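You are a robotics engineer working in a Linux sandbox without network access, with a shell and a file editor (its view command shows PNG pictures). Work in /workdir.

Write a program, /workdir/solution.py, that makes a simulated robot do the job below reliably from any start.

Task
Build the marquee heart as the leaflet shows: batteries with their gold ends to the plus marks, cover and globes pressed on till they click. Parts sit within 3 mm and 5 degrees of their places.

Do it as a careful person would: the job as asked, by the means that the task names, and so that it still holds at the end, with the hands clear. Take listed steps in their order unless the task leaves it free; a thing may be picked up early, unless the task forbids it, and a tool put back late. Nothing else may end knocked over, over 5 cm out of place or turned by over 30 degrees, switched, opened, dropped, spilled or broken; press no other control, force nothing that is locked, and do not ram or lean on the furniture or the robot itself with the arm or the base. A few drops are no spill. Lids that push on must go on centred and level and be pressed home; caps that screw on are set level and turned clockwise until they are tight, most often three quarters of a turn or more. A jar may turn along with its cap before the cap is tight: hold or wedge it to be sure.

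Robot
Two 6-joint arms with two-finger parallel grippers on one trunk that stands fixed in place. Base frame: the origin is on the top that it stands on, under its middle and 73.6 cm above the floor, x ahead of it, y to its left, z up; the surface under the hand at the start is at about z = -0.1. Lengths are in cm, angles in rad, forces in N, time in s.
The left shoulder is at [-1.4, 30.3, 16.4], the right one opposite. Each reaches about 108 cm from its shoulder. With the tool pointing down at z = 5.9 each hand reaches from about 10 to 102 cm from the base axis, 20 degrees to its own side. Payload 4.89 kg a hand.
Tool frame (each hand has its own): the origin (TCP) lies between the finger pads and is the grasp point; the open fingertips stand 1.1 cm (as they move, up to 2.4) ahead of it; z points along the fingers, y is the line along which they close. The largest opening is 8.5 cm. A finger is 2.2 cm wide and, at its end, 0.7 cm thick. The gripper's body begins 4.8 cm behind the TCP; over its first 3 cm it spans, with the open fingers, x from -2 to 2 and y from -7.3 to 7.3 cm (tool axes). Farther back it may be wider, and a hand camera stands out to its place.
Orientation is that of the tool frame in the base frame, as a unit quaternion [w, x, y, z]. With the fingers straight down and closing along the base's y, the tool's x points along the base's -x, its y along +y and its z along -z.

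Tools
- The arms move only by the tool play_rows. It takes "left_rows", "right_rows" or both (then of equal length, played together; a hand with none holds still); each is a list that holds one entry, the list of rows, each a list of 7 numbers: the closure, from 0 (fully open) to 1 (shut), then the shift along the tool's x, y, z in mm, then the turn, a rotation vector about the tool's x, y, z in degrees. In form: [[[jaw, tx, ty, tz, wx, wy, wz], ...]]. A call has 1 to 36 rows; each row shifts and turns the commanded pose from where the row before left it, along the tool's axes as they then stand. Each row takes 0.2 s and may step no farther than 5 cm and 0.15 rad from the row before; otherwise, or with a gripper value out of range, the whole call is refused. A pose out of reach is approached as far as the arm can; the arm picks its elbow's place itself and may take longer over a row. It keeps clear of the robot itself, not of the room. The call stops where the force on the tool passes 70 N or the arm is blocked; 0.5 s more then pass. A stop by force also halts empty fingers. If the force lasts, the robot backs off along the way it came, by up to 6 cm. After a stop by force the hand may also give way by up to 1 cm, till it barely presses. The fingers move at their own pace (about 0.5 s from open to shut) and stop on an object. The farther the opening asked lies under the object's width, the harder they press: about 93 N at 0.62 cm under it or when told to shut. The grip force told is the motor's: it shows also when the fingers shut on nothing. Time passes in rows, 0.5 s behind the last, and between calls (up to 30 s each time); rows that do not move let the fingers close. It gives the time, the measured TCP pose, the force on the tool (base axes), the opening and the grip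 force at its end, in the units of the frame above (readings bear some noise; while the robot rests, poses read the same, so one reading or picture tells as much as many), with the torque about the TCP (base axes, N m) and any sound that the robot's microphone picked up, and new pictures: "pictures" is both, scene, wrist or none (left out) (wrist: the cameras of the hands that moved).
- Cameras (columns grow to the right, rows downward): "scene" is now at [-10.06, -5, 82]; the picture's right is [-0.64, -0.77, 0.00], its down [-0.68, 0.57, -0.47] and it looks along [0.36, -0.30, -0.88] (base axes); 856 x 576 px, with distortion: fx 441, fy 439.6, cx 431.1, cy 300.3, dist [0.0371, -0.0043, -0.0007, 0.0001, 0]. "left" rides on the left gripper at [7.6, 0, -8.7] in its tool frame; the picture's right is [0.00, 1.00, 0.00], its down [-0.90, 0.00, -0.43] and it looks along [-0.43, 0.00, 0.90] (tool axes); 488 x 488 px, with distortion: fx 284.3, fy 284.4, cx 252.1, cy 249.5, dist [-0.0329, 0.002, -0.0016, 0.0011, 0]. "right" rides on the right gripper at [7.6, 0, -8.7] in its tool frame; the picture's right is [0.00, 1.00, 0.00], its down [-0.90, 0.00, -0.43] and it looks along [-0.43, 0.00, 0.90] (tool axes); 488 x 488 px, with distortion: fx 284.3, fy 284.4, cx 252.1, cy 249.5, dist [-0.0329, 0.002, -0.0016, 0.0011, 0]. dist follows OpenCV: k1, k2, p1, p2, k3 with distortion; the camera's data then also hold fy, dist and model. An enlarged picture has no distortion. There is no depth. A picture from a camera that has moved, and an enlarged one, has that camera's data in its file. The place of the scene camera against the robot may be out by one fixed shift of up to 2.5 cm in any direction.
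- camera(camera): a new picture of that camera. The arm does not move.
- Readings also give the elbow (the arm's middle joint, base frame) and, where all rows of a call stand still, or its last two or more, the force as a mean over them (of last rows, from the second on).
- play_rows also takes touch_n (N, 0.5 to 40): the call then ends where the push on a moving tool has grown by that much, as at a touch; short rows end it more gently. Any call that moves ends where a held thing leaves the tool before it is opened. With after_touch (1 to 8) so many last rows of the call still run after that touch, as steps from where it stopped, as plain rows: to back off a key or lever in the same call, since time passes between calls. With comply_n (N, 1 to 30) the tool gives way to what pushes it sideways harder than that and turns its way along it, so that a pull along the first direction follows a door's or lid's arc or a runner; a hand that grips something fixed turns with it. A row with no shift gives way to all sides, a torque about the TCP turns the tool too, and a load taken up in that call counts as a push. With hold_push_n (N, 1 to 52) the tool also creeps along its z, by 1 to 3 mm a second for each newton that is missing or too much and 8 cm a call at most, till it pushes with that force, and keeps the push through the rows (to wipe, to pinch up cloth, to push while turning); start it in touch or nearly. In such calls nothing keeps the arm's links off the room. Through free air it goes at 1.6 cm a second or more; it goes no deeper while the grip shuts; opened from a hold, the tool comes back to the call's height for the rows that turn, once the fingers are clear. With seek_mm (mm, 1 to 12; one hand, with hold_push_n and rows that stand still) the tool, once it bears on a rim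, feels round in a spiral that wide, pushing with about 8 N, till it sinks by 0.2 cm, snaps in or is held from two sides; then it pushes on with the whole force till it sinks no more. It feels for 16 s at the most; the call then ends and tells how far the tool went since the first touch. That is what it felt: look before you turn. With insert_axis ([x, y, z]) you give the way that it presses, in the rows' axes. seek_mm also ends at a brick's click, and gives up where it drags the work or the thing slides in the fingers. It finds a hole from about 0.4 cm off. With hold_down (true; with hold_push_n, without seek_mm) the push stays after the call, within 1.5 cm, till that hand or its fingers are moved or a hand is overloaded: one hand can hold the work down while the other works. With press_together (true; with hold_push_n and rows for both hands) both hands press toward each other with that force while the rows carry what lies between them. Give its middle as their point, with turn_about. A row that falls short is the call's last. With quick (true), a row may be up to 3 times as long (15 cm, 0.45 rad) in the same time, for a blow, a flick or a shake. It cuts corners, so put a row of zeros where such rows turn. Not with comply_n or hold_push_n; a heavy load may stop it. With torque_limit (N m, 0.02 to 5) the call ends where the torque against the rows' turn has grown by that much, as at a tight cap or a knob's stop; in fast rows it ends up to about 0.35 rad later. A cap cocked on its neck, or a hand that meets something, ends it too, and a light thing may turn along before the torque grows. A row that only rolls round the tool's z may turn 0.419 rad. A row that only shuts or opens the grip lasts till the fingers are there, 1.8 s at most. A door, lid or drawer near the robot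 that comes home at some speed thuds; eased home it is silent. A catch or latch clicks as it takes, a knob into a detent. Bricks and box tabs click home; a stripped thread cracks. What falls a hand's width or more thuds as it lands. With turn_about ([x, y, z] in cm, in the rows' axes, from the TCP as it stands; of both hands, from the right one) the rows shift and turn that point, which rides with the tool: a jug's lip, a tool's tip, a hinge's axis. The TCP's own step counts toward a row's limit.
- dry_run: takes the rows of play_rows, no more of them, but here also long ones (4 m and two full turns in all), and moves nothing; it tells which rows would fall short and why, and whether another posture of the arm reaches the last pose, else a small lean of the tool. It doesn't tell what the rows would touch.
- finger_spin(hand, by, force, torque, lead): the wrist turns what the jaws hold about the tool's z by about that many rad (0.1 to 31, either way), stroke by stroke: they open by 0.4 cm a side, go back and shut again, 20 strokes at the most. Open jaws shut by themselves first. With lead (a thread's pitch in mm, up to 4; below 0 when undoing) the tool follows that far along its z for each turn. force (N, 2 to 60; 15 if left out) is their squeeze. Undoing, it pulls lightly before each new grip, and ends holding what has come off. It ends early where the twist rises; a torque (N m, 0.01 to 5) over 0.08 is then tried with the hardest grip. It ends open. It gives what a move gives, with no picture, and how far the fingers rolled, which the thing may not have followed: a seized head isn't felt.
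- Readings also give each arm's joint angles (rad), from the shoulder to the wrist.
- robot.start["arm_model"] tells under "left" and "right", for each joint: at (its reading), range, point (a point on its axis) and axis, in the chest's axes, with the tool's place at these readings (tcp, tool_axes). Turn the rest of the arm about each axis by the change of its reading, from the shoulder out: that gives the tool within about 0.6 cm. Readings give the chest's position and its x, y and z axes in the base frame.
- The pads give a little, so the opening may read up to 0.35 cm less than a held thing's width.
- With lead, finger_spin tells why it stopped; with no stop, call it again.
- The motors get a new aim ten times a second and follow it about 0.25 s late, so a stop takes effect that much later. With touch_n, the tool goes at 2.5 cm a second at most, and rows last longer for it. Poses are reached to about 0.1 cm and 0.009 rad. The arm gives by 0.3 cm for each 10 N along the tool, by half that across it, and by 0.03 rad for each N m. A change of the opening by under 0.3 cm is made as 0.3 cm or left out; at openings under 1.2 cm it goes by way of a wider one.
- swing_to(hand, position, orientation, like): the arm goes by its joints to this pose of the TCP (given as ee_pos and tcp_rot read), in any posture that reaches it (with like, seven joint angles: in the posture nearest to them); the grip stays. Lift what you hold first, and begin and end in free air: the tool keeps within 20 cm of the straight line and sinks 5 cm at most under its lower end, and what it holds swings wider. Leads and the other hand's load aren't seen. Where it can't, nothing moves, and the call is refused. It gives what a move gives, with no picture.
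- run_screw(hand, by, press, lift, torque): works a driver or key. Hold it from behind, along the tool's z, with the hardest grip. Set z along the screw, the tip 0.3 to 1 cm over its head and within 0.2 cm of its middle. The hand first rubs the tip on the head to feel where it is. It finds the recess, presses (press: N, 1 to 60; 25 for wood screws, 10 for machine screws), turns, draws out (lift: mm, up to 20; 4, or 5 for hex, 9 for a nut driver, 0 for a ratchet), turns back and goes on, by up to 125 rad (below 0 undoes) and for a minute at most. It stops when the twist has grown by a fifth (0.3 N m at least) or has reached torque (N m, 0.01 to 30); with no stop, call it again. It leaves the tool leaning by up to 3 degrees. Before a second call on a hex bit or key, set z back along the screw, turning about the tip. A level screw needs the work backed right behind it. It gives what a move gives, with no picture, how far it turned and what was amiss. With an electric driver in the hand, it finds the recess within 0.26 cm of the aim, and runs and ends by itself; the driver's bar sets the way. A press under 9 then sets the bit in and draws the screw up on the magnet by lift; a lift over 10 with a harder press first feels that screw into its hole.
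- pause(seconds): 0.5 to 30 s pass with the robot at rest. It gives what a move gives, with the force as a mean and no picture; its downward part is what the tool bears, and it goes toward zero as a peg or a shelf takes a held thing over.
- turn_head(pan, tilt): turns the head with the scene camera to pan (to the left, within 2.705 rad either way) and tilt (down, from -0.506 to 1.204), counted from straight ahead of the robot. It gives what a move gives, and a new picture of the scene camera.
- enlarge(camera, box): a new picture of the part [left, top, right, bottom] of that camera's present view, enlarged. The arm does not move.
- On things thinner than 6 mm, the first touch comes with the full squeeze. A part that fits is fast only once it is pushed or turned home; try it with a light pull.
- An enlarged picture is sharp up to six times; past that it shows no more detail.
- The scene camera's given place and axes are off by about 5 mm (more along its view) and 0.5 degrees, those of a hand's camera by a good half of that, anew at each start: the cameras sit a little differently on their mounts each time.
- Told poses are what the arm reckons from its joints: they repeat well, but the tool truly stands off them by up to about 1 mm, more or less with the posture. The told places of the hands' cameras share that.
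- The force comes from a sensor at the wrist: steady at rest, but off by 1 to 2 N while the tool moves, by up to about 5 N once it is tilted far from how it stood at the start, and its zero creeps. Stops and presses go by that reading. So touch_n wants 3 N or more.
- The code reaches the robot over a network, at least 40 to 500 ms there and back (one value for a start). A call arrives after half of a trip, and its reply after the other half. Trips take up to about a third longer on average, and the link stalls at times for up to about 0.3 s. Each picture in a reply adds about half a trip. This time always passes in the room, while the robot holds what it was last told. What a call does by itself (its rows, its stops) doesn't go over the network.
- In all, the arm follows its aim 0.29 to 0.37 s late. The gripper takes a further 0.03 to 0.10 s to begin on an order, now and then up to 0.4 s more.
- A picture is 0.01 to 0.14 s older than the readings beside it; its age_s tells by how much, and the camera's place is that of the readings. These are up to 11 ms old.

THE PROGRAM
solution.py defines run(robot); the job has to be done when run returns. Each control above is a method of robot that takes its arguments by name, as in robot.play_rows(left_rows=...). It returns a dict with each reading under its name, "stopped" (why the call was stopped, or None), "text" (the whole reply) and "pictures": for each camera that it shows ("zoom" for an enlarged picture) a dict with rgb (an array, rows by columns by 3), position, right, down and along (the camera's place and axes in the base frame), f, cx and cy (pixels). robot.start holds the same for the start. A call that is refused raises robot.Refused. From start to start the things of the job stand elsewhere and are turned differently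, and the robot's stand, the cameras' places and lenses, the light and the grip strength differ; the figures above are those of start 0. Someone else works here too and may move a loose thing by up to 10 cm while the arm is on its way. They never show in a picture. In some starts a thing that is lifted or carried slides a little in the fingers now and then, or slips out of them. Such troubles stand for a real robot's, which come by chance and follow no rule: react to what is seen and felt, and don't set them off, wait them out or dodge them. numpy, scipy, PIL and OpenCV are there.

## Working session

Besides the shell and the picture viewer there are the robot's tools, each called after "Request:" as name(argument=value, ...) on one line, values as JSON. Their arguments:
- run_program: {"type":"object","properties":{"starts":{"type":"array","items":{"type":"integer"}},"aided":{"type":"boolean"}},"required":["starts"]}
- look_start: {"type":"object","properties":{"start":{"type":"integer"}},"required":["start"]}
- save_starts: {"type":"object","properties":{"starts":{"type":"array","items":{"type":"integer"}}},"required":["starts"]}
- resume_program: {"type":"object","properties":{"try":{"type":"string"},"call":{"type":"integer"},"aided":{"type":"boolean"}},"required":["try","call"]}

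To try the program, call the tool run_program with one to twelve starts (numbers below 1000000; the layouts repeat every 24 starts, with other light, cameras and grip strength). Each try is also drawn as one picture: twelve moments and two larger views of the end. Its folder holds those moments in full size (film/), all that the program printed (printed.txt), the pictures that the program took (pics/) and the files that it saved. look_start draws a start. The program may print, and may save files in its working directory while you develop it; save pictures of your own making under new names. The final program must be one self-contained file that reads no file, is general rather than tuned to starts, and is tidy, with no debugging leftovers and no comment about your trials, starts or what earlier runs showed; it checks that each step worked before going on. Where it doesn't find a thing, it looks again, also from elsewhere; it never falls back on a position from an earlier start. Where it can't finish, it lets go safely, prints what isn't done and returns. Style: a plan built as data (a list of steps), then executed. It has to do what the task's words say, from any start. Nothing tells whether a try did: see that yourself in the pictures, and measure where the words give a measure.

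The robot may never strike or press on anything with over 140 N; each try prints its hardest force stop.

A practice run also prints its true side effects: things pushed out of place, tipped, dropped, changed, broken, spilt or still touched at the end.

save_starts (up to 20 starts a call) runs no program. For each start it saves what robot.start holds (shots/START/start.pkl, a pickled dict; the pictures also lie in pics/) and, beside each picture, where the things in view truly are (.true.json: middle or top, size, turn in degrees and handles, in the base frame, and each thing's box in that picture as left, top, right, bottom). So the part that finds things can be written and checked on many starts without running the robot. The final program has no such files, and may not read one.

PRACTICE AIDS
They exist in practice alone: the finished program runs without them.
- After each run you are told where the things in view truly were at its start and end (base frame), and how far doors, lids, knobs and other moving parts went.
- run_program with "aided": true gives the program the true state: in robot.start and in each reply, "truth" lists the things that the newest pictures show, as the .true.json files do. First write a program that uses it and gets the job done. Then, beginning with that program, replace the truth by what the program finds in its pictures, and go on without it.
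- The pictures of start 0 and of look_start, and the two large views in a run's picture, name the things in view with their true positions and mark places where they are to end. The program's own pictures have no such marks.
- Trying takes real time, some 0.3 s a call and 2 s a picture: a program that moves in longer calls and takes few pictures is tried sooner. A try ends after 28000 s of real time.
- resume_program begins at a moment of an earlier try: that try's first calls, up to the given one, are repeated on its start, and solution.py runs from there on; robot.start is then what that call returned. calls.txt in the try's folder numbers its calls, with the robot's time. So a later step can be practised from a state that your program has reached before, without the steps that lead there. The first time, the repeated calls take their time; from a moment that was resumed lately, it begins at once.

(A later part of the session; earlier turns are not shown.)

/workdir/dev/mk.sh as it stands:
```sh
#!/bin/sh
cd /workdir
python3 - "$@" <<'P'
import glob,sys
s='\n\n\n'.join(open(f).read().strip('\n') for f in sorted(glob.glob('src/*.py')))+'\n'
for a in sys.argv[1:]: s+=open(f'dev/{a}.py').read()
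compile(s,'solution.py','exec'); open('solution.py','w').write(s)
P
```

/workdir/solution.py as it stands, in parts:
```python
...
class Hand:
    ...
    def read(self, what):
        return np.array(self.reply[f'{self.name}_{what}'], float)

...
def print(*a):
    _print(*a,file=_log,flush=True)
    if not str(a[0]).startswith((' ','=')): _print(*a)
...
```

```bash
cd /workdir && cat src/50_building.py
```

```text
# ---------------------------------------------------------------- handling parts

HOVER, SAFE_HEIGHT = 4.5, 11.0
ATTEMPTS = 20
LIGHT_PUSH, FULL_PUSH = 24.0, 55.0    # a held part would slide in the fingers under more than a light push
FEELING_ROUND = ((0, 0), (0.12, 0), (-0.12, 0), (0, 0.12), (0, -0.12), (0.25, 0), (-0.25, 0),
                 (0.15, 0.15), (-0.15, -0.15), (0.15, -0.15), (-0.15, 0.15))


@dataclass
class Grip:
    """A tool pose at which to shut the fingers; settling is how the part moves as they shut."""
    tool: np.ndarray
    settling: np.ndarray
    width: float
    opening: float
    cost: float
    weighed: bool = False

    def likeness(self, other):
        """From 1, where the fingers stand just as in the other grip, to 0."""
        a, b = self.tool, other.tool
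        return np.exp(-(length(a[:3, 3] - b[:3, 3]) / 1.5) ** 2 - (length(a[:3, 2] - b[:3, 2]) / 0.6) ** 2
                      - (length(np.cross(a[:3, 1], b[:3, 1])) / 0.4) ** 2)


def all_grips(part):
    """Every way to grip a part, whatever stands round it."""
    kind = part.kind
    for pinch, skew in product(kind.pinches(part.frame), DEG * np.array(kind.skews)):
        settling = pinned(turn(skew * pinch.approach), pinch.middle, pinch.middle)
        axes = settling[:3, :3] @ np.c_[np.cross(pinch.across, pinch.approach), pinch.across, pinch.approach]
        span = pinch.width / np.cos(skew) + 2.4 * PAD_HALF_WIDTH * abs(np.tan(skew))
        for lean in {pinch.lean, 1.12 * pinch.lean, *(DEG * np.array([-35, -18, 0, 18, 35, 45]))}:
            offset = 0.47 * np.clip(lean / (40 * DEG), -1, 1)
            depth = (kind.grip_depth - (PAD_HALF_WIDTH - abs(offset)) * abs(np.sin(lean))) / np.cos(lean)
            for rise, play in product((0, 0.3), (0.6, 0.25)):
                tool = pinned(axes @ turn(lean * EY), (-offset, 0, fingertip(pinch.width) - depth),
                              pinch.middle + rise * kind.grip_depth * EZ)
                cost = pinch.cost + 5 * abs(skew) + abs(lean - pinch.lean) + 3 * rise + 0.3 * (0.6 - play)
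                if span + 2 * play <= FULL_GAP:
                    yield Grip(tool, settling, pinch.width, span + 2 * play, cost)


class Builder(Lookout):
    """Carries out the steps of the plan."""

    def __init__(self, robot):
        super().__init__(robot)
        self.held, self.failed_grips = None, []
        self.placed = {}                # steps whose part lies in its seat unchecked, with the clicks heard before

    # ---- choosing

    def seatings(self, step, held, width):
        """The tool poses that put a part, held so, in the seat of a step; the roomiest come first."""
        hand, obstacles, options = self.hand, self.bench.obstacles(self.hand), []
        for seat in step.kind.seatings(self.bench.kit @ step.seat, held):
            tool = seat @ inverse(held)
            if between(tool[:3, 2], -EZ) < 50 * DEG:
                around, under, arm = hand.clearance(tool, obstacles, width + 0.2)
                if min(around, under) > 0 and arm > 0.5:
                    way = np.abs(hand.linkage.joints(tool) - hand.q).max()
                    options.append((0.08 * way - min(around, 1.2) - 0.1 * min(arm, 6), tool))
        return [tool for _, tool in sorted(options, key=lambda option: option[0])]

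    def grips(self, part, step):
        """The grips that there is room for, the best first."""
        bench, hand = self.bench, self.hand
        fast, clutter = np.vstack([bench.furniture(), bench.other(hand).outline()]), bench.clutter(but=part)
        waiting = list(all_grips(part))
        while waiting:
            grip = waiting.pop(int(np.argmin([grip.cost for grip in waiting])))
            if grip.weighed:
                yield grip
                continue
            around, under, arm = np.min([hand.clearance(grip.tool, fast, gap) for gap in (grip.width, grip.opening)], 0)
            crowd = gripper_gap(grip.tool, grip.opening, clutter)
            if min(around, under) > 0.04 and arm > 0 and crowd > -0.5:
                seats = self.seatings(step, inverse(grip.tool) @ part.frame, grip.width)
                grip.cost += 2.5 * max(0.4 - crowd, 0) + max(0.3 - around, 0) + (0 if seats else 1)
                grip.cost += 1.5 * sum(grip.likeness(other) for other in self.failed_grips)
                grip.weighed = True
                waiting.append(grip)

    # ---- picking up

    def approach(self, part, step):
        """Brings the open fingers over the part. Returns the grip."""
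        hand, failed = self.hand, []
        for grip in self.grips(part, step):
            over = shifted(grip.tool, HOVER * EZ)
            if len(failed) < 10 and not any(np.allclose(over[:3, :3], other) for other in failed):
                path = hand.route(over)
                if path is not None and hand.allowed([*path, grip.tool]):
                    hand.opening = grip.opening
                    hand.travel(path)
                    return grip
                failed.append(over[:3, :3])
        raise Setback(f'the {hand.name} hand has no room to grip the {part.kind.name}')

    def pick(self, part, step):
        hand, kind = self.hand, part.kind
        grip = self.approach(part, step)
        view = hand.picture(part.position, kind.span)
        frame, share = refit_part(kind, [view], part.frame)
        sight = unit(frame[:3, 3] - view.eye)
        shift = np.cross(sight, np.cross(frame[:3, 3] - part.position, sight))
        frame = pose(part.position + shift, frame[:3, :3])
        if share < 0.4 or length(shift) > 0.4:
            raise Setback(f'the {kind.name} is no longer where it was measured')
        tool = shifted(grip.tool, shift * (1, 1, 0))
        self.failed_grips.append(grip)
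        hand.slide(shifted(tool, 3 * EZ))
        if hand.slide(tool, touch_n=7) and hand.aim[2, 3] > tool[2, 3] + 0.25:
            raise Setback(f'the fingers met something beside the {kind.name}')
        hand.jaws(0)
        if not 0.5 * grip.width < hand.gap < grip.width + 0.5:
            raise Setback(f'the fingers did not close on the {kind.name}')
        self.bench.loose.remove(part)
        self.hold(Part(kind, inverse(hand.aim) @ grip.settling @ frame, measured=True))
        hand.slide(shifted(hand.aim, HOVER * EZ), step=1.5)
        self.check_grip()
        self.failed_grips.pop()

    def hold(self, part):
        """Notes what the fingers hold; its frame is in the tool's axes."""
        self.held, self.hand.load = part, part.body if part else NO_BALLS

    def still_holds(self):
        self.hand.jaws(self.hand.opening)
        return self.held is not None and self.hand.gap > 0.6

    def check_grip(self):
        """Measures how the held part sits between the fingers."""
        hand, kind = self.hand, self.held.kind
        view = hand.picture(apply(hand.aim, self.held.position), kind.span)
        expected = view.tool @ self.held.frame
        frame, share = refit_part(kind, [view], expected)
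        if share < 0.5:
            frame, share = fit_part(kind, [view], [frame, *kind.guesses([view], expected)])
        if share < 0.35:
            raise Setback(f'the {kind.name} does not sit well in the fingers')
        self.hold(Part(kind, inverse(view.tool) @ frame, measured=True))

    # ---- putting down

    def release(self, play):
        """Opens the fingers by a little and lifts them clear."""
        hand = self.hand
        self.hold(None)
        hand.jaws(hand.gap + play)
        hand.slide(shifted(hand.aim, 6 * EZ), step=1.5)
        hand.jaws(FULL_GAP)

    def free_spots(self):
        """Spots on the board with room for the held part, the handiest first."""
        bench, hand = self.bench, self.hand
        obstacles = bench.obstacles(hand)

        def cost(spot):
            room = min(ball_gap(balls(spot, 0), obstacles), self.held.kind.span / 2 + 2)
            stretch = max(abs(length((spot - hand.linkage.shoulder)[:2]) - 48) - 8, 0)
            return 0.2 * stretch + 0.02 * length(spot - hand.aim[:3, 3]) - room

        hearts = [bench.kit[:3, 3]] + [part.position for part in bench.loose if part.kind is FACE]
        spots = apply(bench.board, grid(np.arange(-12, 9, 4), np.arange(-37, 38, 3), [0]))
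        return sorted((spot for spot in spots if length(hearts - spot).min() > 15), key=cost)[:10]

    def rests(self, lean):
        """Tool poses that lay the held part on a free spot, those first that suit a new grip."""
        hand, kind = self.hand, self.held.kind
        obstacles, others = self.bench.obstacles(hand), []
        for spot, yaw in product(self.free_spots(), sorted(np.arange(-6, 6) * 30 * DEG, key=abs)):
            rotation = attitude(heading(spot - hand.linkage.shoulder) + yaw, lean)
            frame = pose(spot, rotation @ self.held.frame[:3, :3])
            frame = shifted(frame, (spot[2] - apply(frame, kind.foot)[:, 2].min()) * EZ)
            tool = frame @ inverse(self.held.frame)
            around, under, arm = hand.clearance(tool, obstacles, hand.gap + 1)
            if around > 0.5 and under > -0.3 and arm > 1:
                again = min(all_grips(Part(kind, frame)), key=lambda grip: grip.cost)
                around, _, arm = hand.clearance(again.tool, obstacles, again.opening)
                if around > 0.5 and arm > 2:
                    yield tool
                else:
                    others.append(tool)
        yield from others

    def set_down(self):
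        """Lays the held part on the board, leaning the hand so that it comes to lie well."""
        hand, kind = self.hand, self.held.kind

        def cost(lean):
            tool = pose(rotation=attitude(0, lean))
            frame = tool @ self.held.frame
            drop = apply(frame, kind.foot)[:, 2].min() - gripper_corners(tool, hand.gap)[:, 2].min()
            return kind.unrest(frame[:3, :3]) + 0.05 * abs(lean) + 10 * max(drop - 0.1, 0)

        best = min(np.arange(-38, 53, 2) * DEG, key=cost)
        if not any(hand.travel_to_any((shifted(tool, 3.5 * EZ) for tool in self.rests(lean)), 0.5)
                   for lean in (best, best / 2, 0)):
            raise Setback(f'there is no free spot for the {kind.name}')
        hand.slide(shifted(hand.aim, -2 * EZ), touch_n=6)
        hand.slide(shifted(hand.aim, -1.8 * EZ), step=0.15, touch_n=4)
        self.bench.loose.append(Part(kind, hand.aim @ self.held.frame))
        self.release(1.0)

    # ---- fitting

    def carry(self, step):
        """Brings the held part over its seat. Returns the tool pose that seats it, or None if this grip can't."""
        hand, kind = self.hand, step.kind
        options = self.seatings(step, self.held.frame, hand.gap + 0.2)
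        if not hand.travel_to_any((shifted(tool, kind.entry * EZ) for tool in options), 0.0):
            return None
        self.check_grip()
        options = [seat @ inverse(self.held.frame) for seat in kind.seatings(self.bench.kit @ step.seat, self.held.frame)]
        tool = min(options, key=lambda tool: length(turn_vector(tool[:3, :3].T @ hand.aim[:3, :3])))
        hand.slide(shifted(tool, kind.entry * EZ))
        return tool

    def press(self, kind, home, rest_force, limit, clicks):
        """Pushes down, ever harder, till the part has clicked and the tool bears firmly at the height of home.

        Under load the arm gives way sideways, which would cock the part, so the aim is set against that.
        Under the full push the part is rocked a little.
        """
        hand, rocking = self.hand, list(ring(0.25, 0, 6)) if limit == FULL_PUSH else []
        aim, start = hand.aim, hand.measured()[:3, 3]
        for _ in range(24):
            force, place = hand.read('force') - rest_force, hand.measured()[:3, 3]
            clicked = hand.clicks > clicks or not kind.clicks
            if place[2] < home - 0.35 or (clicked and force[2] > (7 if place[2] < home + 0.15 else LIGHT_PUSH)):
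                break
            move = (start - place + force / STIFFNESS) * (1, 1, 0)
            if force[2] < limit:
                move[2] = -min(0.22, (limit + 2 - force[2]) / STIFFNESS)
            elif rocking:
                move += rocking.pop()
            else:
                break
            hand.slide(shifted(hand.aim, np.clip(move, -0.5, 0.5)))
        place = hand.measured()[:3, 3]
        hand.slide(shifted(aim, (*(place - start)[:2], place[2] - aim[2, 3] - 0.03)))

    def insert(self, step, tool):
        """Lowers the held part into its seat; where it lands on an edge, tries again a little aside."""
        hand, kind, clicks = self.hand, step.kind, self.hand.clicks
        rest_force = hand.read('force')
        across = unit(tool[:3, 1] * (1, 1, 0))
        for ahead, aside in FEELING_ROUND:
            target = shifted(tool, ahead * np.cross(across, EZ) + aside * across)
            hand.slide(shifted(target, (hand.aim[2, 3] - tool[2, 3]) * EZ))
            touched = hand.slide(shifted(target, -0.6 * EZ), step=0.2, touch_n=6)
            if not touched and hand.clicks == clicks:
                raise Setback(f'the {kind.name} met nothing at its seat')
            if hand.clicks > clicks or hand.aim[2, 3] < tool[2, 3] + kind.caught:
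                self.press(kind, tool[2, 3], rest_force, HELD_PUSH, clicks)
                return
            hand.slide(shifted(hand.aim, 0.6 * EZ))
        raise Setback(f'the {kind.name} does not go into its seat')

    def press_home(self, step, position):
        """Presses on a part that lies in its seat, with the tips of the shut fingers."""
        hand, kind, seat = self.hand, step.kind, self.bench.kit @ step.seat
        above = position + ((kind.body[:, 2] + kind.body[:, 3]).max() + 3.5) * EZ
        hand.jaws(0)
        for lean in DEG * np.array([0, 20, -20, 38, -38]):
            tip = (-0.9 * PAD_HALF_WIDTH * np.sign(lean), 0, fingertip(0))
            over = [pinned(attitude(heading(seat[:3, 0]) + k * np.pi / 2, lean), tip, above) for k in range(4)]
            if hand.travel_to_any(sorted(over, key=lambda tool: between(tool[:3, 0], hand.aim[:3, 0])), 0.3, 1.5):
                home = hand.aim[2, 3] - 3.5 - (position[2] - seat[2, 3])
                hand.slide(shifted(hand.aim, -2 * EZ), touch_n=6)
                rest_force, clicks = hand.read('force'), hand.clicks
                hand.slide(shifted(hand.aim, -2.5 * EZ), step=0.2, touch_n=6)
                self.press(kind, home, rest_force, FULL_PUSH if kind.clicks else LIGHT_PUSH, clicks)
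                hand.slide(shifted(hand.aim, 6 * EZ))
                break
        hand.jaws(FULL_GAP)

    def secure(self, step):
        """Checks that the part has clicked into its seat, and presses it home if it has not."""
        bench, kind = self.bench, step.kind
        for presses_left in (2, 1, 0):
            frame = self.inspect(step)
            seat = bench.kit @ step.seat
            position = (seat if frame is None else frame)[:3, 3]
            sits, clicked = self.sits(step, frame), kind.clicks and self.hand.clicks > self.placed[step]
            if (clicked and (sits or not presses_left)) or (sits and not kind.clicks):
                bench.fitted[step] = Part(kind, seat, measured=True)
                break
            if not clicked and presses_left and length((position - seat[:3, 3])[:2]) < 0.4:
                self.press_home(step, position)
        del self.placed[step]
        if step not in bench.fitted:
            bench.loose.append(Part(kind, seat if frame is None else frame, doubt=-1))
            raise Setback(f'the {kind.name} has not taken its seat')

    # ---- the steps

    def hand_for(self, part):
        def cost(hand):
            reach = max(length((place - hand.linkage.shoulder)[:2]) for place in (part.position, self.bench.kit[:3, 3]))
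            failures = sum(mishap.hand is hand and not mishap.not_there for mishap in self.bench.mishaps_with(part))
            return (max(reach - 61, 0) / 10) ** 2 + failures + 1.2 * (hand is not self.hand)

        return min(self.bench.hands, key=cost)

    def fetch(self, step):
        part = self.find(step.kind)
        hand = self.hand_for(part)
        try:
            self.take_over(hand)
            self.study(part)
            self.pick(part, step)
        except Setback as trouble:
            self.bench.mishaps.append(Mishap(hand, part.kind, part.position, isinstance(trouble, NotThere)))
            raise

    def place(self, step):
        """Puts the held part into its seat, or lays it down for a better grip. Returns whether it is in."""
        tool, clicks = self.carry(step), self.hand.clicks
        if tool is None:
            self.set_down()
            return False
        try:
            self.insert(step, tool)
        except Setback:
            if self.hand.clicks == clicks and self.still_holds():
                raise
        self.placed[step] = clicks
        self.release(0.5)
        return True

    def attempt(self, step):
        """Takes a step on from where it stands. Returns whether it is done."""
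        if step not in self.placed:
            if self.held is None:
                self.fetch(step)
            if not self.place(step):
                return False
        self.secure(step)
        return True

    def free_hand(self):
        """After a setback: lays down what is still held, and leaves the hand open and clear."""
        hand = self.hand
        below = np.append(hand.aim[:2, 3], self.bench.floor(hand.aim[:3, 3]))
        if self.still_holds():
            hand.rise(below[2] + SAFE_HEIGHT)
            self.set_down()
            return
        if self.held:
            self.bench.loose.append(Part(self.held.kind, pose(below + self.held.kind.rest * EZ), doubt=-1))
            self.hold(None)
        elif hand.opening == 0:
            hand.jaws(hand.gap + 0.6)
        hand.rise(below[2] + SAFE_HEIGHT)
        hand.jaws(FULL_GAP)

    def recover(self):
        for _ in range(3):
            try:
                return self.free_hand()
            except Setback as trouble:
                print(f'freeing the hand: {trouble}')

    def persist(self, name, action, *arguments):
        """Repeats an action till it reports success. Returns whether it did."""
        for _ in range(ATTEMPTS):
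            try:
                if action(*arguments):
                    return True
            except Setback as trouble:
                print(f'{name}: {trouble}')
                self.recover()
        return False

    def do(self, step):
        return step in self.bench.fitted or self.persist(step.name, self.attempt, step)

    def prepare(self):
        """Finds the shell, the leaflet's stand, the plus marks and the loose parts."""
        for hand in self.bench.hands:
            hand.rise(PARKING_HEIGHT)
        self.bench.kit = None
        self.find_shell()
        self.find_leaflet()
        self.park(self.bench.other(self.hand), self.bench.kit[1, 3])
        self.find_plus_marks(self.calibrate())
        self.survey(SURVEY)
        return True

    def withdraw(self):
        """Takes the working hand away, empty. What found no free spot is lowered where it is."""
        bench, hand = self.bench, self.hand
        if self.held:
            hand.slide(shifted(hand.aim, (bench.floor(hand.aim[:3, 3]) - hand.aim[2, 3]) * EZ), touch_n=5)
            self.release(1.0)
        if bench.kit is not None:
            self.park(hand, bench.kit[1, 3])
        return True
```

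```bash
cd /workdir && sed -i 's/HELD_PUSH/LIGHT_PUSH/' src/50_building.py && cat > dev/chk.py <<'P'
"""Undefined globals, unused globals, unknown attributes."""
import ast, dis, builtins, sys, types, re
src = open('solution.py').read()
code = compile(src, 'solution.py', 'exec')
mod = types.ModuleType('sol'); sys.modules['sol'] = mod
exec(code, mod.__dict__)
used = set()
def walk(c):
    for i in dis.get_instructions(c):
        if i.opname == 'LOAD_GLOBAL':
            used.add(i.argval)
            if i.argval not in mod.__dict__ and not hasattr(builtins, i.argval):
                print('UNDEFINED', i.argval, 'in', c.co_name); bad.append(1)
        elif i.opname == 'LOAD_NAME':
            used.add(i.argval)
    for k in c.co_consts:
        if isinstance(k, types.CodeType): walk(k)
bad = []
walk(code)
un = [n for n in mod.__dict__ if n not in used and not n.startswith('__') and n != 'run']
if un: print('unused globals:', un)
tree = ast.parse(src)
defs = {n.name for n in ast.walk(tree) if isinstance(n, (ast.FunctionDef, ast.ClassDef))}
stores = {n.attr for n in ast.walk(tree) if isinstance(n, ast.Attribute) and isinstance(n.ctx, ast.Store)}
cls = set()
for c in ast.walk(tree):
    if isinstance(c, ast.ClassDef):
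        for s in c.body:
            if isinstance(s, (ast.Assign, ast.AnnAssign)):
                cls |= {n.id for n in ast.walk(s) if isinstance(n, ast.Name) and isinstance(n.ctx, ast.Store)}
loads = {n.attr for n in ast.walk(tree) if isinstance(n, ast.Attribute) and isinstance(n.ctx, ast.Load)}
import numpy as np, cv2, scipy.ndimage, scipy.spatial, scipy.spatial.transform as tr
known = set()
for o in (np, np.ndarray, np.linalg, cv2, list, dict, str, set, scipy.ndimage, scipy.spatial.cKDTree, tr.Rotation, np.random, np.random.Generator):
    known |= set(dir(o))
print('unknown attrs:', sorted(loads - defs - stores - cls - known))
print('unused attrs/methods:', sorted((defs | stores | cls) - loads - used - {n.id for n in ast.walk(tree) if isinstance(n, ast.Name) and isinstance(n.ctx, ast.Load)} - {'__init__', 'run'}))
long = [i + 1 for i, l in enumerate(src.splitlines()) if len(l) > 120]
if long: print('long lines:', long)
sys.exit(1 if bad else 0)
P
sh dev/mk.sh && python3 dev/chk.py; echo 'python3 dev/chk.py | grep -E "UNDEF|Error" ' >> dev/mk.sh; python3 dev/sm.py 019_37 5000
```

```text
unused globals: ['least_squares', 'wrap']
unknown attrs: ['Refused', 'start']
unused attrs/methods: ['wrap']
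long lines: [1623]
37 (L13) calls 478 t 707 cpu 53 last b1 snaps 0 setdown 20 home  F 0 worst 0.00 | :shell#5(0.60) 
     !Not done: battery 1, battery 2, the cover, the face, white globe 1, white globe 2, white globe 3, white globe 4, white globe 5, yellow globe 1, yellow
```

```bash
cd /workdir && cat src/20_arm.py
```

```text
# ---------------------------------------------------------------- the arms

WRIST_OFFSET, UPPER_ARM, FOREARM, WRIST_LINK, TOOL_LENGTH = 13.4, 42.5, 39.2, 10.0, 24.2
FULL_GAP = 8.5
PAD_HALF_WIDTH = 1.1
STIFFNESS = 32.0                      # N per cm that the arm gives
PLUMB_LEAN = 25.5 * DEG               # the lean at which the hand camera looks straight down
ROW_SHIFT, ROW_TURN = 4.6, 0.14
HEAD_STAND = np.vstack([balls(np.vstack([ring(3.2, z, 12) for z in (0, 2, 4, 5.5)]), 2.0),
                        balls(np.linspace((-8, 0, 9), (5, 0, 9), 8), 3.2),
                        balls(np.linspace((0, 0, 10), (-4, 0, 72), 26), 3.0),
                        balls([(-8, 0, 80)], 11.0)])


def fingertip(gap):
    """How far the fingertips stand ahead of the TCP at this opening."""
    return np.interp(gap, [0, 2, 3.5, 5, 6, 7, 8.5], [2.42, 2.40, 2.29, 2.09, 1.90, 1.64, 1.10])


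def gripper_boxes(gap):
    """The gripper as boxes (low and high corners) in tool axes, for one of its mirrored halves."""
    half, tip = gap / 2, fingertip(gap)
    return np.array([
        [(-1.1, half, tip - 4.2), (1.1, half + 0.68, tip)],
        [(-0.9, half, tip - 4.4), (0.9, half + 1.35, tip - 0.7)],
        [(-1.4, half, -4.8), (1.4, half + 2.0, tip - 3.6)],
        [(-1.95, max(half - 0.6, 0), -4.8), (1.95, half + 3.4, tip - 4.4)],
        [(-2.0, 3.0, -10.0), (2.0, 6.3 + 0.13 * gap, -3.8)],
        [(-2.0, 0.0, -10.0), (2.0, 3.0, -4.8)],
        [(-3.8, 0.0, -14.5), (3.8, 4.2, -9.6)],
        [(-5.6, 0.0, -11.9), (-3.0, 1.9, -8.0)],
        [(3.0, 0.0, -12.5), (9.9, 1.7, -8.0)]])


class Linkage:
    """Kinematics and rough shape of one arm. The left arm is the mirror image of the right."""

    def __init__(self, model, chest):
        self.shoulder = np.add(chest, model['point'][0])
        self.mirror = np.diag([1.0, -np.sign(self.shoulder[1]), 1.0])
        self.limits = np.delete(np.array(model['range']), 2, axis=0)

    @staticmethod
    def _axes(q):
        out, side = level(q[0]), level(q[0] + np.pi / 2)
        upper, fore, link = (out * np.sin(a) + EZ * np.cos(a)
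                             for a in (q[1], q[1] + q[2], q[1] + q[2] - q[3] + np.pi / 2))
        along = np.cos(q[4]) * side + np.sin(q[4]) * np.cross(side, link)
        return side, upper, fore, link, along

    def tool(self, q):
        side, upper, fore, link, z = self._axes(q)
        x = -link * np.cos(q[5]) - np.cross(z, link) * np.sin(q[5])
        tcp = (WRIST_OFFSET * side + UPPER_ARM * upper + FOREARM * fore
               + WRIST_LINK * link + TOOL_LENGTH * z)
        return pose(self.shoulder + self.mirror @ tcp,
                    self.mirror @ np.c_[x, np.cross(z, x), z] @ self.mirror)

    def joints(self, tool, slack=0.05):
        """The elbow-up joint angles for a tool pose, or None where it is out of reach."""
        axes = self.mirror @ tool[:3, :3] @ self.mirror
        x, z = axes[:, 0], axes[:, 2]
        wrist = self.mirror @ (tool[:3, 3] - self.shoulder) - TOOL_LENGTH * z
        radius = np.hypot(*wrist[:2])
        if radius < WRIST_OFFSET + 3:
            return None
        pan = heading(wrist) - np.arcsin(WRIST_OFFSET / radius)
        out, side = level(pan), level(pan + np.pi / 2)
        if abs(z @ side) > 0.94:
            return None
        link = unit(np.cross(z, side))
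        reach, rise = (wrist - WRIST_LINK * link) @ out, wrist[2] - WRIST_LINK * link[2]
        cosine = (reach ** 2 + rise ** 2 - UPPER_ARM ** 2 - FOREARM ** 2) / (2 * UPPER_ARM * FOREARM)
        if not -1 < cosine < np.cos(0.3 + slack):
            return None
        elbow = np.arccos(cosine)
        lift = np.arctan2(reach, rise) - np.arctan2(FOREARM * np.sin(elbow), UPPER_ARM + FOREARM * cosine)
        pitch = lift + elbow + np.arctan2(link[2], link @ out)
        q = np.array([pan, lift, elbow, pitch, np.arccos(z @ side),
                      np.arctan2(-x @ np.cross(z, link), -x @ link)])
        inside = (q > self.limits[:, 0] + slack) & (q < self.limits[:, 1] - slack)
        return q if inside.all() else None

    def shape(self, q):
        """Balls that cover the base with the upper arm, the forearm, and the wrist."""
        side, upper, fore, link, z = self._axes(q)
        elbow = UPPER_ARM * upper
        knuckle = elbow + FOREARM * fore
        wrist = knuckle + WRIST_OFFSET * side + WRIST_LINK * link

        def rods(*items):
            return np.vstack([balls(self.shoulder + np.linspace(a, b, int(length(b - a) / 3) + 2)
                                    @ self.mirror, radius) for a, b, radius in items])

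        return (rods((-17 * EZ, -15 * EZ, 7.6), (-12 * EZ, 2 * EZ, 6.3), (0 * side, 16 * side, 6.5),
                     (13.8 * side, elbow + 13.8 * side, 5.4), (elbow, elbow + 16 * side, 6.5)),
                rods((elbow + 0.7 * side, knuckle + 0.7 * side, 4.3)),
                rods((knuckle - 2 * side, knuckle + WRIST_OFFSET * side, 4.3),
                     (wrist - 12.5 * link, wrist, 4.3), (wrist - 2.5 * z, wrist + 9 * z, 4.2)))


def ball_gap(a, b):
    if not len(a) or not len(b):
        return np.inf
    return (length(a[:, None, :3] - b[None, :, :3]) - a[:, None, 3] - b[None, :, 3]).min()


def gripper_gap(tool, gap, obstacles):
    """The least distance between the gripper and a set of balls."""
    if not len(obstacles):
        return np.inf
    local = apply(inverse(tool), obstacles[:, :3])
    local[:, 1] = np.abs(local[:, 1])
    boxes = gripper_boxes(gap)
    outside = np.maximum(boxes[:, 0] - local[:, None], local[:, None] - boxes[:, 1])
    distance = length(np.maximum(outside, 0)) + np.minimum(outside.max(-1), 0)
    return (distance - obstacles[:, 3:]).min()


def gripper_corners(tool, gap):
    boxes = gripper_boxes(gap)
    corners = np.where(grid(*[(0, 1)] * 3) > 0, boxes[:, 1:], boxes[:, :1]).reshape(-1, 3)
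    return apply(tool, np.vstack([corners, corners * (1, -1, 1)]))


class Hand:
    """One arm with its gripper and camera."""

    def __init__(self, robot, name, bench):
        self.robot, self.name, self.bench = robot, name, bench
        self.linkage = Linkage(robot.start['arm_model'][name], robot.start['chest position'])
        self.reply = robot.start
        self.aim = self.measured()
        self.opening = FULL_GAP
        self.load = NO_BALLS
        self.clicks = 0
        self.white = None
        self.correction = np.eye(4)
        self.lens = robot.start['pictures'][name]
        self.mount, self.mount_count = inverse(self.aim) @ camera_pose(self.lens), 1

    def ask(self, control, **arguments):
        try:
            return getattr(self.robot, control)(**arguments)
        except self.robot.Refused as refusal:
            raise Setback(f'{control} was refused: {refusal}') from refusal

    # ---- readings

    def read(self, what):
        return np.array(self.reply[f'{self.name}_{what}'], float)

    def measured(self):
        return pose(self.read('ee_pos'), Rotation.from_quat(np.roll(self.read('tcp_rot'), -1)).as_matrix())

    @property
    def gap(self):
        return float(self.read('finger_gap'))

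    @property
    def q(self):
        return np.delete(self.read('joint angles'), 2)

    def outline(self):
        """Balls that cover this whole arm, for the other arm to keep clear of."""
        gripper = balls(apply(self.aim, [(0, 0, -2), (0, 0, -8), (5, 0, -10)]), 7.5)
        return np.vstack([*self.linkage.shape(self.q), gripper])

    # ---- pictures

    def picture(self, target, span=np.inf):
        """A picture from the hand camera, enlarged to span cm around the target."""
        wide = self.view_from(self.aim)
        rows, columns = wide.rgb.shape[:2]
        size = int(np.clip(span * wide.scale(target), columns / 6, min(rows, columns)))
        corner = np.clip(np.round(wide.project(target) - size / 2), 0, (columns - size, rows - size))
        box = [int(v) for v in (*corner, *(corner + size))]
        data = self.ask('enlarge', camera=self.name, box=box)['pictures']['zoom']
        told = camera_pose(data)
        self.mount_count += 1
        self.mount = blend(self.mount, inverse(self.measured()) @ told, 1 / self.mount_count)
        view = View(data, told @ self.correction)
        view.tool, view.gap, view.white = told @ inverse(self.mount), self.gap, self.white
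        if length(view.tool[:3, 3] - self.aim[:3, 3]) < 0.25 and length(self.read('force')) < 6:
            self.aim = view.tool
        return view

    def view_from(self, tool):
        """The hand camera as it would stand at a tool pose."""
        view = View(self.lens, tool @ self.mount @ self.correction)
        view.tool, view.gap = tool, self.gap
        return view

    def viewpoint(self, target, distance, yaw, lean=PLUMB_LEAN, aside=0.0, raised=10 * DEG):
        """The tool pose that shows the target by these angles aside from and above the picture's middle."""
        sight = distance * unit([np.tan(aside), -np.tan(raised), 1])
        return pinned(attitude(yaw, lean), apply(self.mount, sight), target)

    # ---- planning

    def clearance(self, tool, obstacles, gap=None, slack=0.08):
        """Room left at a pose: round the gripper, under it, and round the arm.

        The gripper counts as it is now, with its load, or else empty at the given gap.
        """
        q = self.linkage.joints(tool, slack)
        if q is None:
            return -np.inf, -np.inf, -np.inf
        load = carried(tool, self.load if gap is None else NO_BALLS)
        gap = max(self.gap, self.opening) if gap is None else gap
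        root, forearm, wrist = self.linkage.shape(q)
        near = obstacles[length(obstacles[:, :3] - apply(tool, (0, 0, -5))) - obstacles[:, 3] < 22]
        around = min(gripper_gap(tool, gap, near), ball_gap(load, near))
        lowest = np.vstack([gripper_corners(tool, gap), load[:, :3] - load[:, 3:] * EZ])
        under = (lowest[:, 2] - self.bench.floor(lowest)).min()
        links = np.vstack([root[root[:, 2] > 22], forearm, wrist])
        tall = obstacles[obstacles[:, 2] + obstacles[:, 3] > links[:, 2].min() - 10]
        arm = min(ball_gap(links, tall) - 3.3, wrist[:, 2].min() - 10.5, ball_gap(wrist, root) - 2.5,
                  gripper_gap(tool, gap, root) - 1.8, gripper_gap(tool, gap, forearm),
                  gripper_gap(tool, gap, HEAD_STAND) - 1.0, ball_gap(load, root))
        return around, under, arm

    def _crossing(self, start, end, style, roll):
        """Poses from start to end, or None. The joints turn evenly, the last one within this part of the way."""
        q0, q1 = self.linkage.joints(start, -0.02), self.linkage.joints(end, 0.0)
        if q0 is None or q1 is None:
            return None
        a, b = start[:3, 3] - self.linkage.shoulder, end[:3, 3] - self.linkage.shoulder

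        def at(share):
            tool = self.linkage.tool(q0 + np.append([share] * 5, np.interp(share, roll, (0, 1))) * (q1 - q0))
            line = a + share * (b - a)
            if style == 'arc':
                radius = (1 - share) * np.hypot(*a[:2]) + share * np.hypot(*b[:2])
                line[:2] = radius * level(heading(a) + share * (heading(b) - heading(a)))[:2]
            return tool if style == 'joints' else pose(self.linkage.shoulder + line, tool[:3, :3])

        count = int(max(length(b - a) / 3.8, np.abs(q1 - q0).max() / 0.13)) + 1
        return [at(k / count) for k in range(1, count)] + [end]

    def allowed(self, path):
        """Asks the robot whether it would follow the path to its end."""
        path = spaced(self.aim, path, 50.0, 1.0)
        path = path[::-(len(path) // 36 + 1)][::-1]
        return not path or 'in reach' in self.ask('dry_run', **self._rows([self.aim, *path]))['text']

    def route(self, end):
        """A clear way from here to the pose, as a list of poses, or None."""
        obstacles = self.bench.obstacles(self)
        ends = [(tool[:3, 3], np.array(self.clearance(tool, obstacles, slack=-0.02))) for tool in (self.aim, end)]
        if any(room.min() == -np.inf for _, room in ends):
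            return None
        wanted = np.array([1.8, 2.0, 0.5])

        def clear(path):
            before, tight = self.linkage.joints(self.aim, -0.02), False
            for tool in spaced(self.aim, path, 2.0, 0.12):
                need = np.min([wanted] + [room - 0.25 + 0.15 * length(tool[:3, 3] - at) for at, room in ends], 0)
                q = self.linkage.joints(tool, 0.0)
                if q is None or np.abs(q - before).max() > 0.6:
                    return False
                room = np.array(self.clearance(tool, obstacles, slack=0.0))
                if (room < need).any():
                    return False
                before, tight = q, tight or room[2] < 4.5
            return not tight or self.allowed(path)

        def lifted(tool, height):
            """The pose, raised to this height and drawn away from the arm's own base."""
            out = self.linkage.mirror @ level(self.linkage.joints(tool, -0.02)[0])
            radius = length((tool[:3, 3] - self.linkage.shoulder)[:2])
            return shifted(tool, (height - tool[2, 3]) * EZ + 1.5 * max(22 - radius, 0) * out)

        top = max(self.aim[2, 3], end[2, 3])
        for roll, height in (*product([(0, 1)], (None, top, top + 4, top + 9, top + 16, top + 26)),
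                             *product([(0.6, 1), (0, 0.4), (0.35, 0.65)], (None, top + 9))):
            start, stop = (tool if height is None else lifted(tool, height) for tool in (self.aim, end))
            for style in ('line', 'arc', 'joints'):
                crossing = self._crossing(start, stop, style, roll)
                if crossing is not None and clear([start, *crossing, end]):
                    return [start, *crossing, end]
        return None

    # ---- moving

    def _rows(self, poses):
        closure = 1 - self.opening / FULL_GAP
        steps = [inverse(a) @ b for a, b in zip(poses, poses[1:])]
        rows = [[closure, *(10 * s[:3, 3]).tolist(), *(turn_vector(s[:3, :3]) / DEG).tolist()] for s in steps]
        return {f'{self.name}_rows': [rows]}

    def _send(self, poses, **options):
        self.reply = self.ask('play_rows', **self._rows(poses), **options)
        self.clicks += sum(line.startswith('heard') and ('snap' in line or 'click' in line)
                           for line in self.reply['text'].splitlines())

    def _is_at(self, tool, within):
        lag = inverse(self.measured()) @ tool
        give = 1.5 * length(self.read('force')) / STIFFNESS
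        return length(lag[:3, 3]) < within + give and length(turn_vector(lag[:3, :3])) < 0.1

    def _play(self, poses, **options):
        """Plays one row per pose. Returns whether an asked-for touch ended it."""
        for first in range(0, len(poses), 36):
            part = [self.aim, *poses[first:first + 36]]
            self._send(part, **options)
            if not self.reply['stopped'] and not self._is_at(part[-1], 0.25):
                self._send(part[-1:] * 4)
            now, stopped = self.measured(), self.reply['stopped']
            if stopped and 'as much as was asked' in stopped:
                line = spaced(part[0], part[1:], 0.02, 0.01)
                self.aim = min([part[0], *line], key=lambda tool: length(tool[:3, 3] - now[:3, 3]))
                return True
            if stopped or not self._is_at(part[-1], 0.5):
                self.aim = now
                raise Setback(f'the {self.name} arm stopped short: {stopped or "out of reach"}')
            self.aim = part[-1]
        return False

    def slide(self, *poses, step=ROW_SHIFT, **options):
        """Moves straight through the poses, by at most step cm a row."""
        return self._play(spaced(self.aim, poses, step, ROW_TURN) or [self.aim], **options)

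    def travel(self, path):
        self.slide(*path)
        self.aim = blend(self.aim, self.measured(), 0.5)

    def travel_to_any(self, poses, margin=1.5, elbowroom=0.5):
        """Goes to the first of the poses that is clear and has a clear way to it."""
        obstacles = self.bench.obstacles(self)

        def is_clear(tool):
            around, under, arm = self.clearance(tool, obstacles)
            return min(around, under) > margin and arm > elbowroom

        for tool in islice(filter(is_clear, poses), 8):
            path = self.route(tool)
            if path is not None:
                self.travel(path)
                return True
        return False

    def rise(self, height):
        if self.aim[2, 3] < height - 0.5:
            self.slide(shifted(self.aim, (height - self.aim[2, 3]) * EZ), step=2.5)

    def jaws(self, opening):
        self.opening = float(np.clip(opening, 0, FULL_GAP))
        self._play([self.aim])


def spaced(start, poses, shift, angle):
    """The path through the poses, cut into steps no longer than shift and angle."""
    result = []
    for end in poses:
        step = inverse(start) @ end
        size = max(length(step[:3, 3]) / shift, length(turn_vector(step[:3, :3])) / angle)
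        if size > 1e-4:
            count = int(np.ceil(size))
            result += [blend(start, end, k / count) for k in range(1, count + 1)]
            start = end
    return result
```

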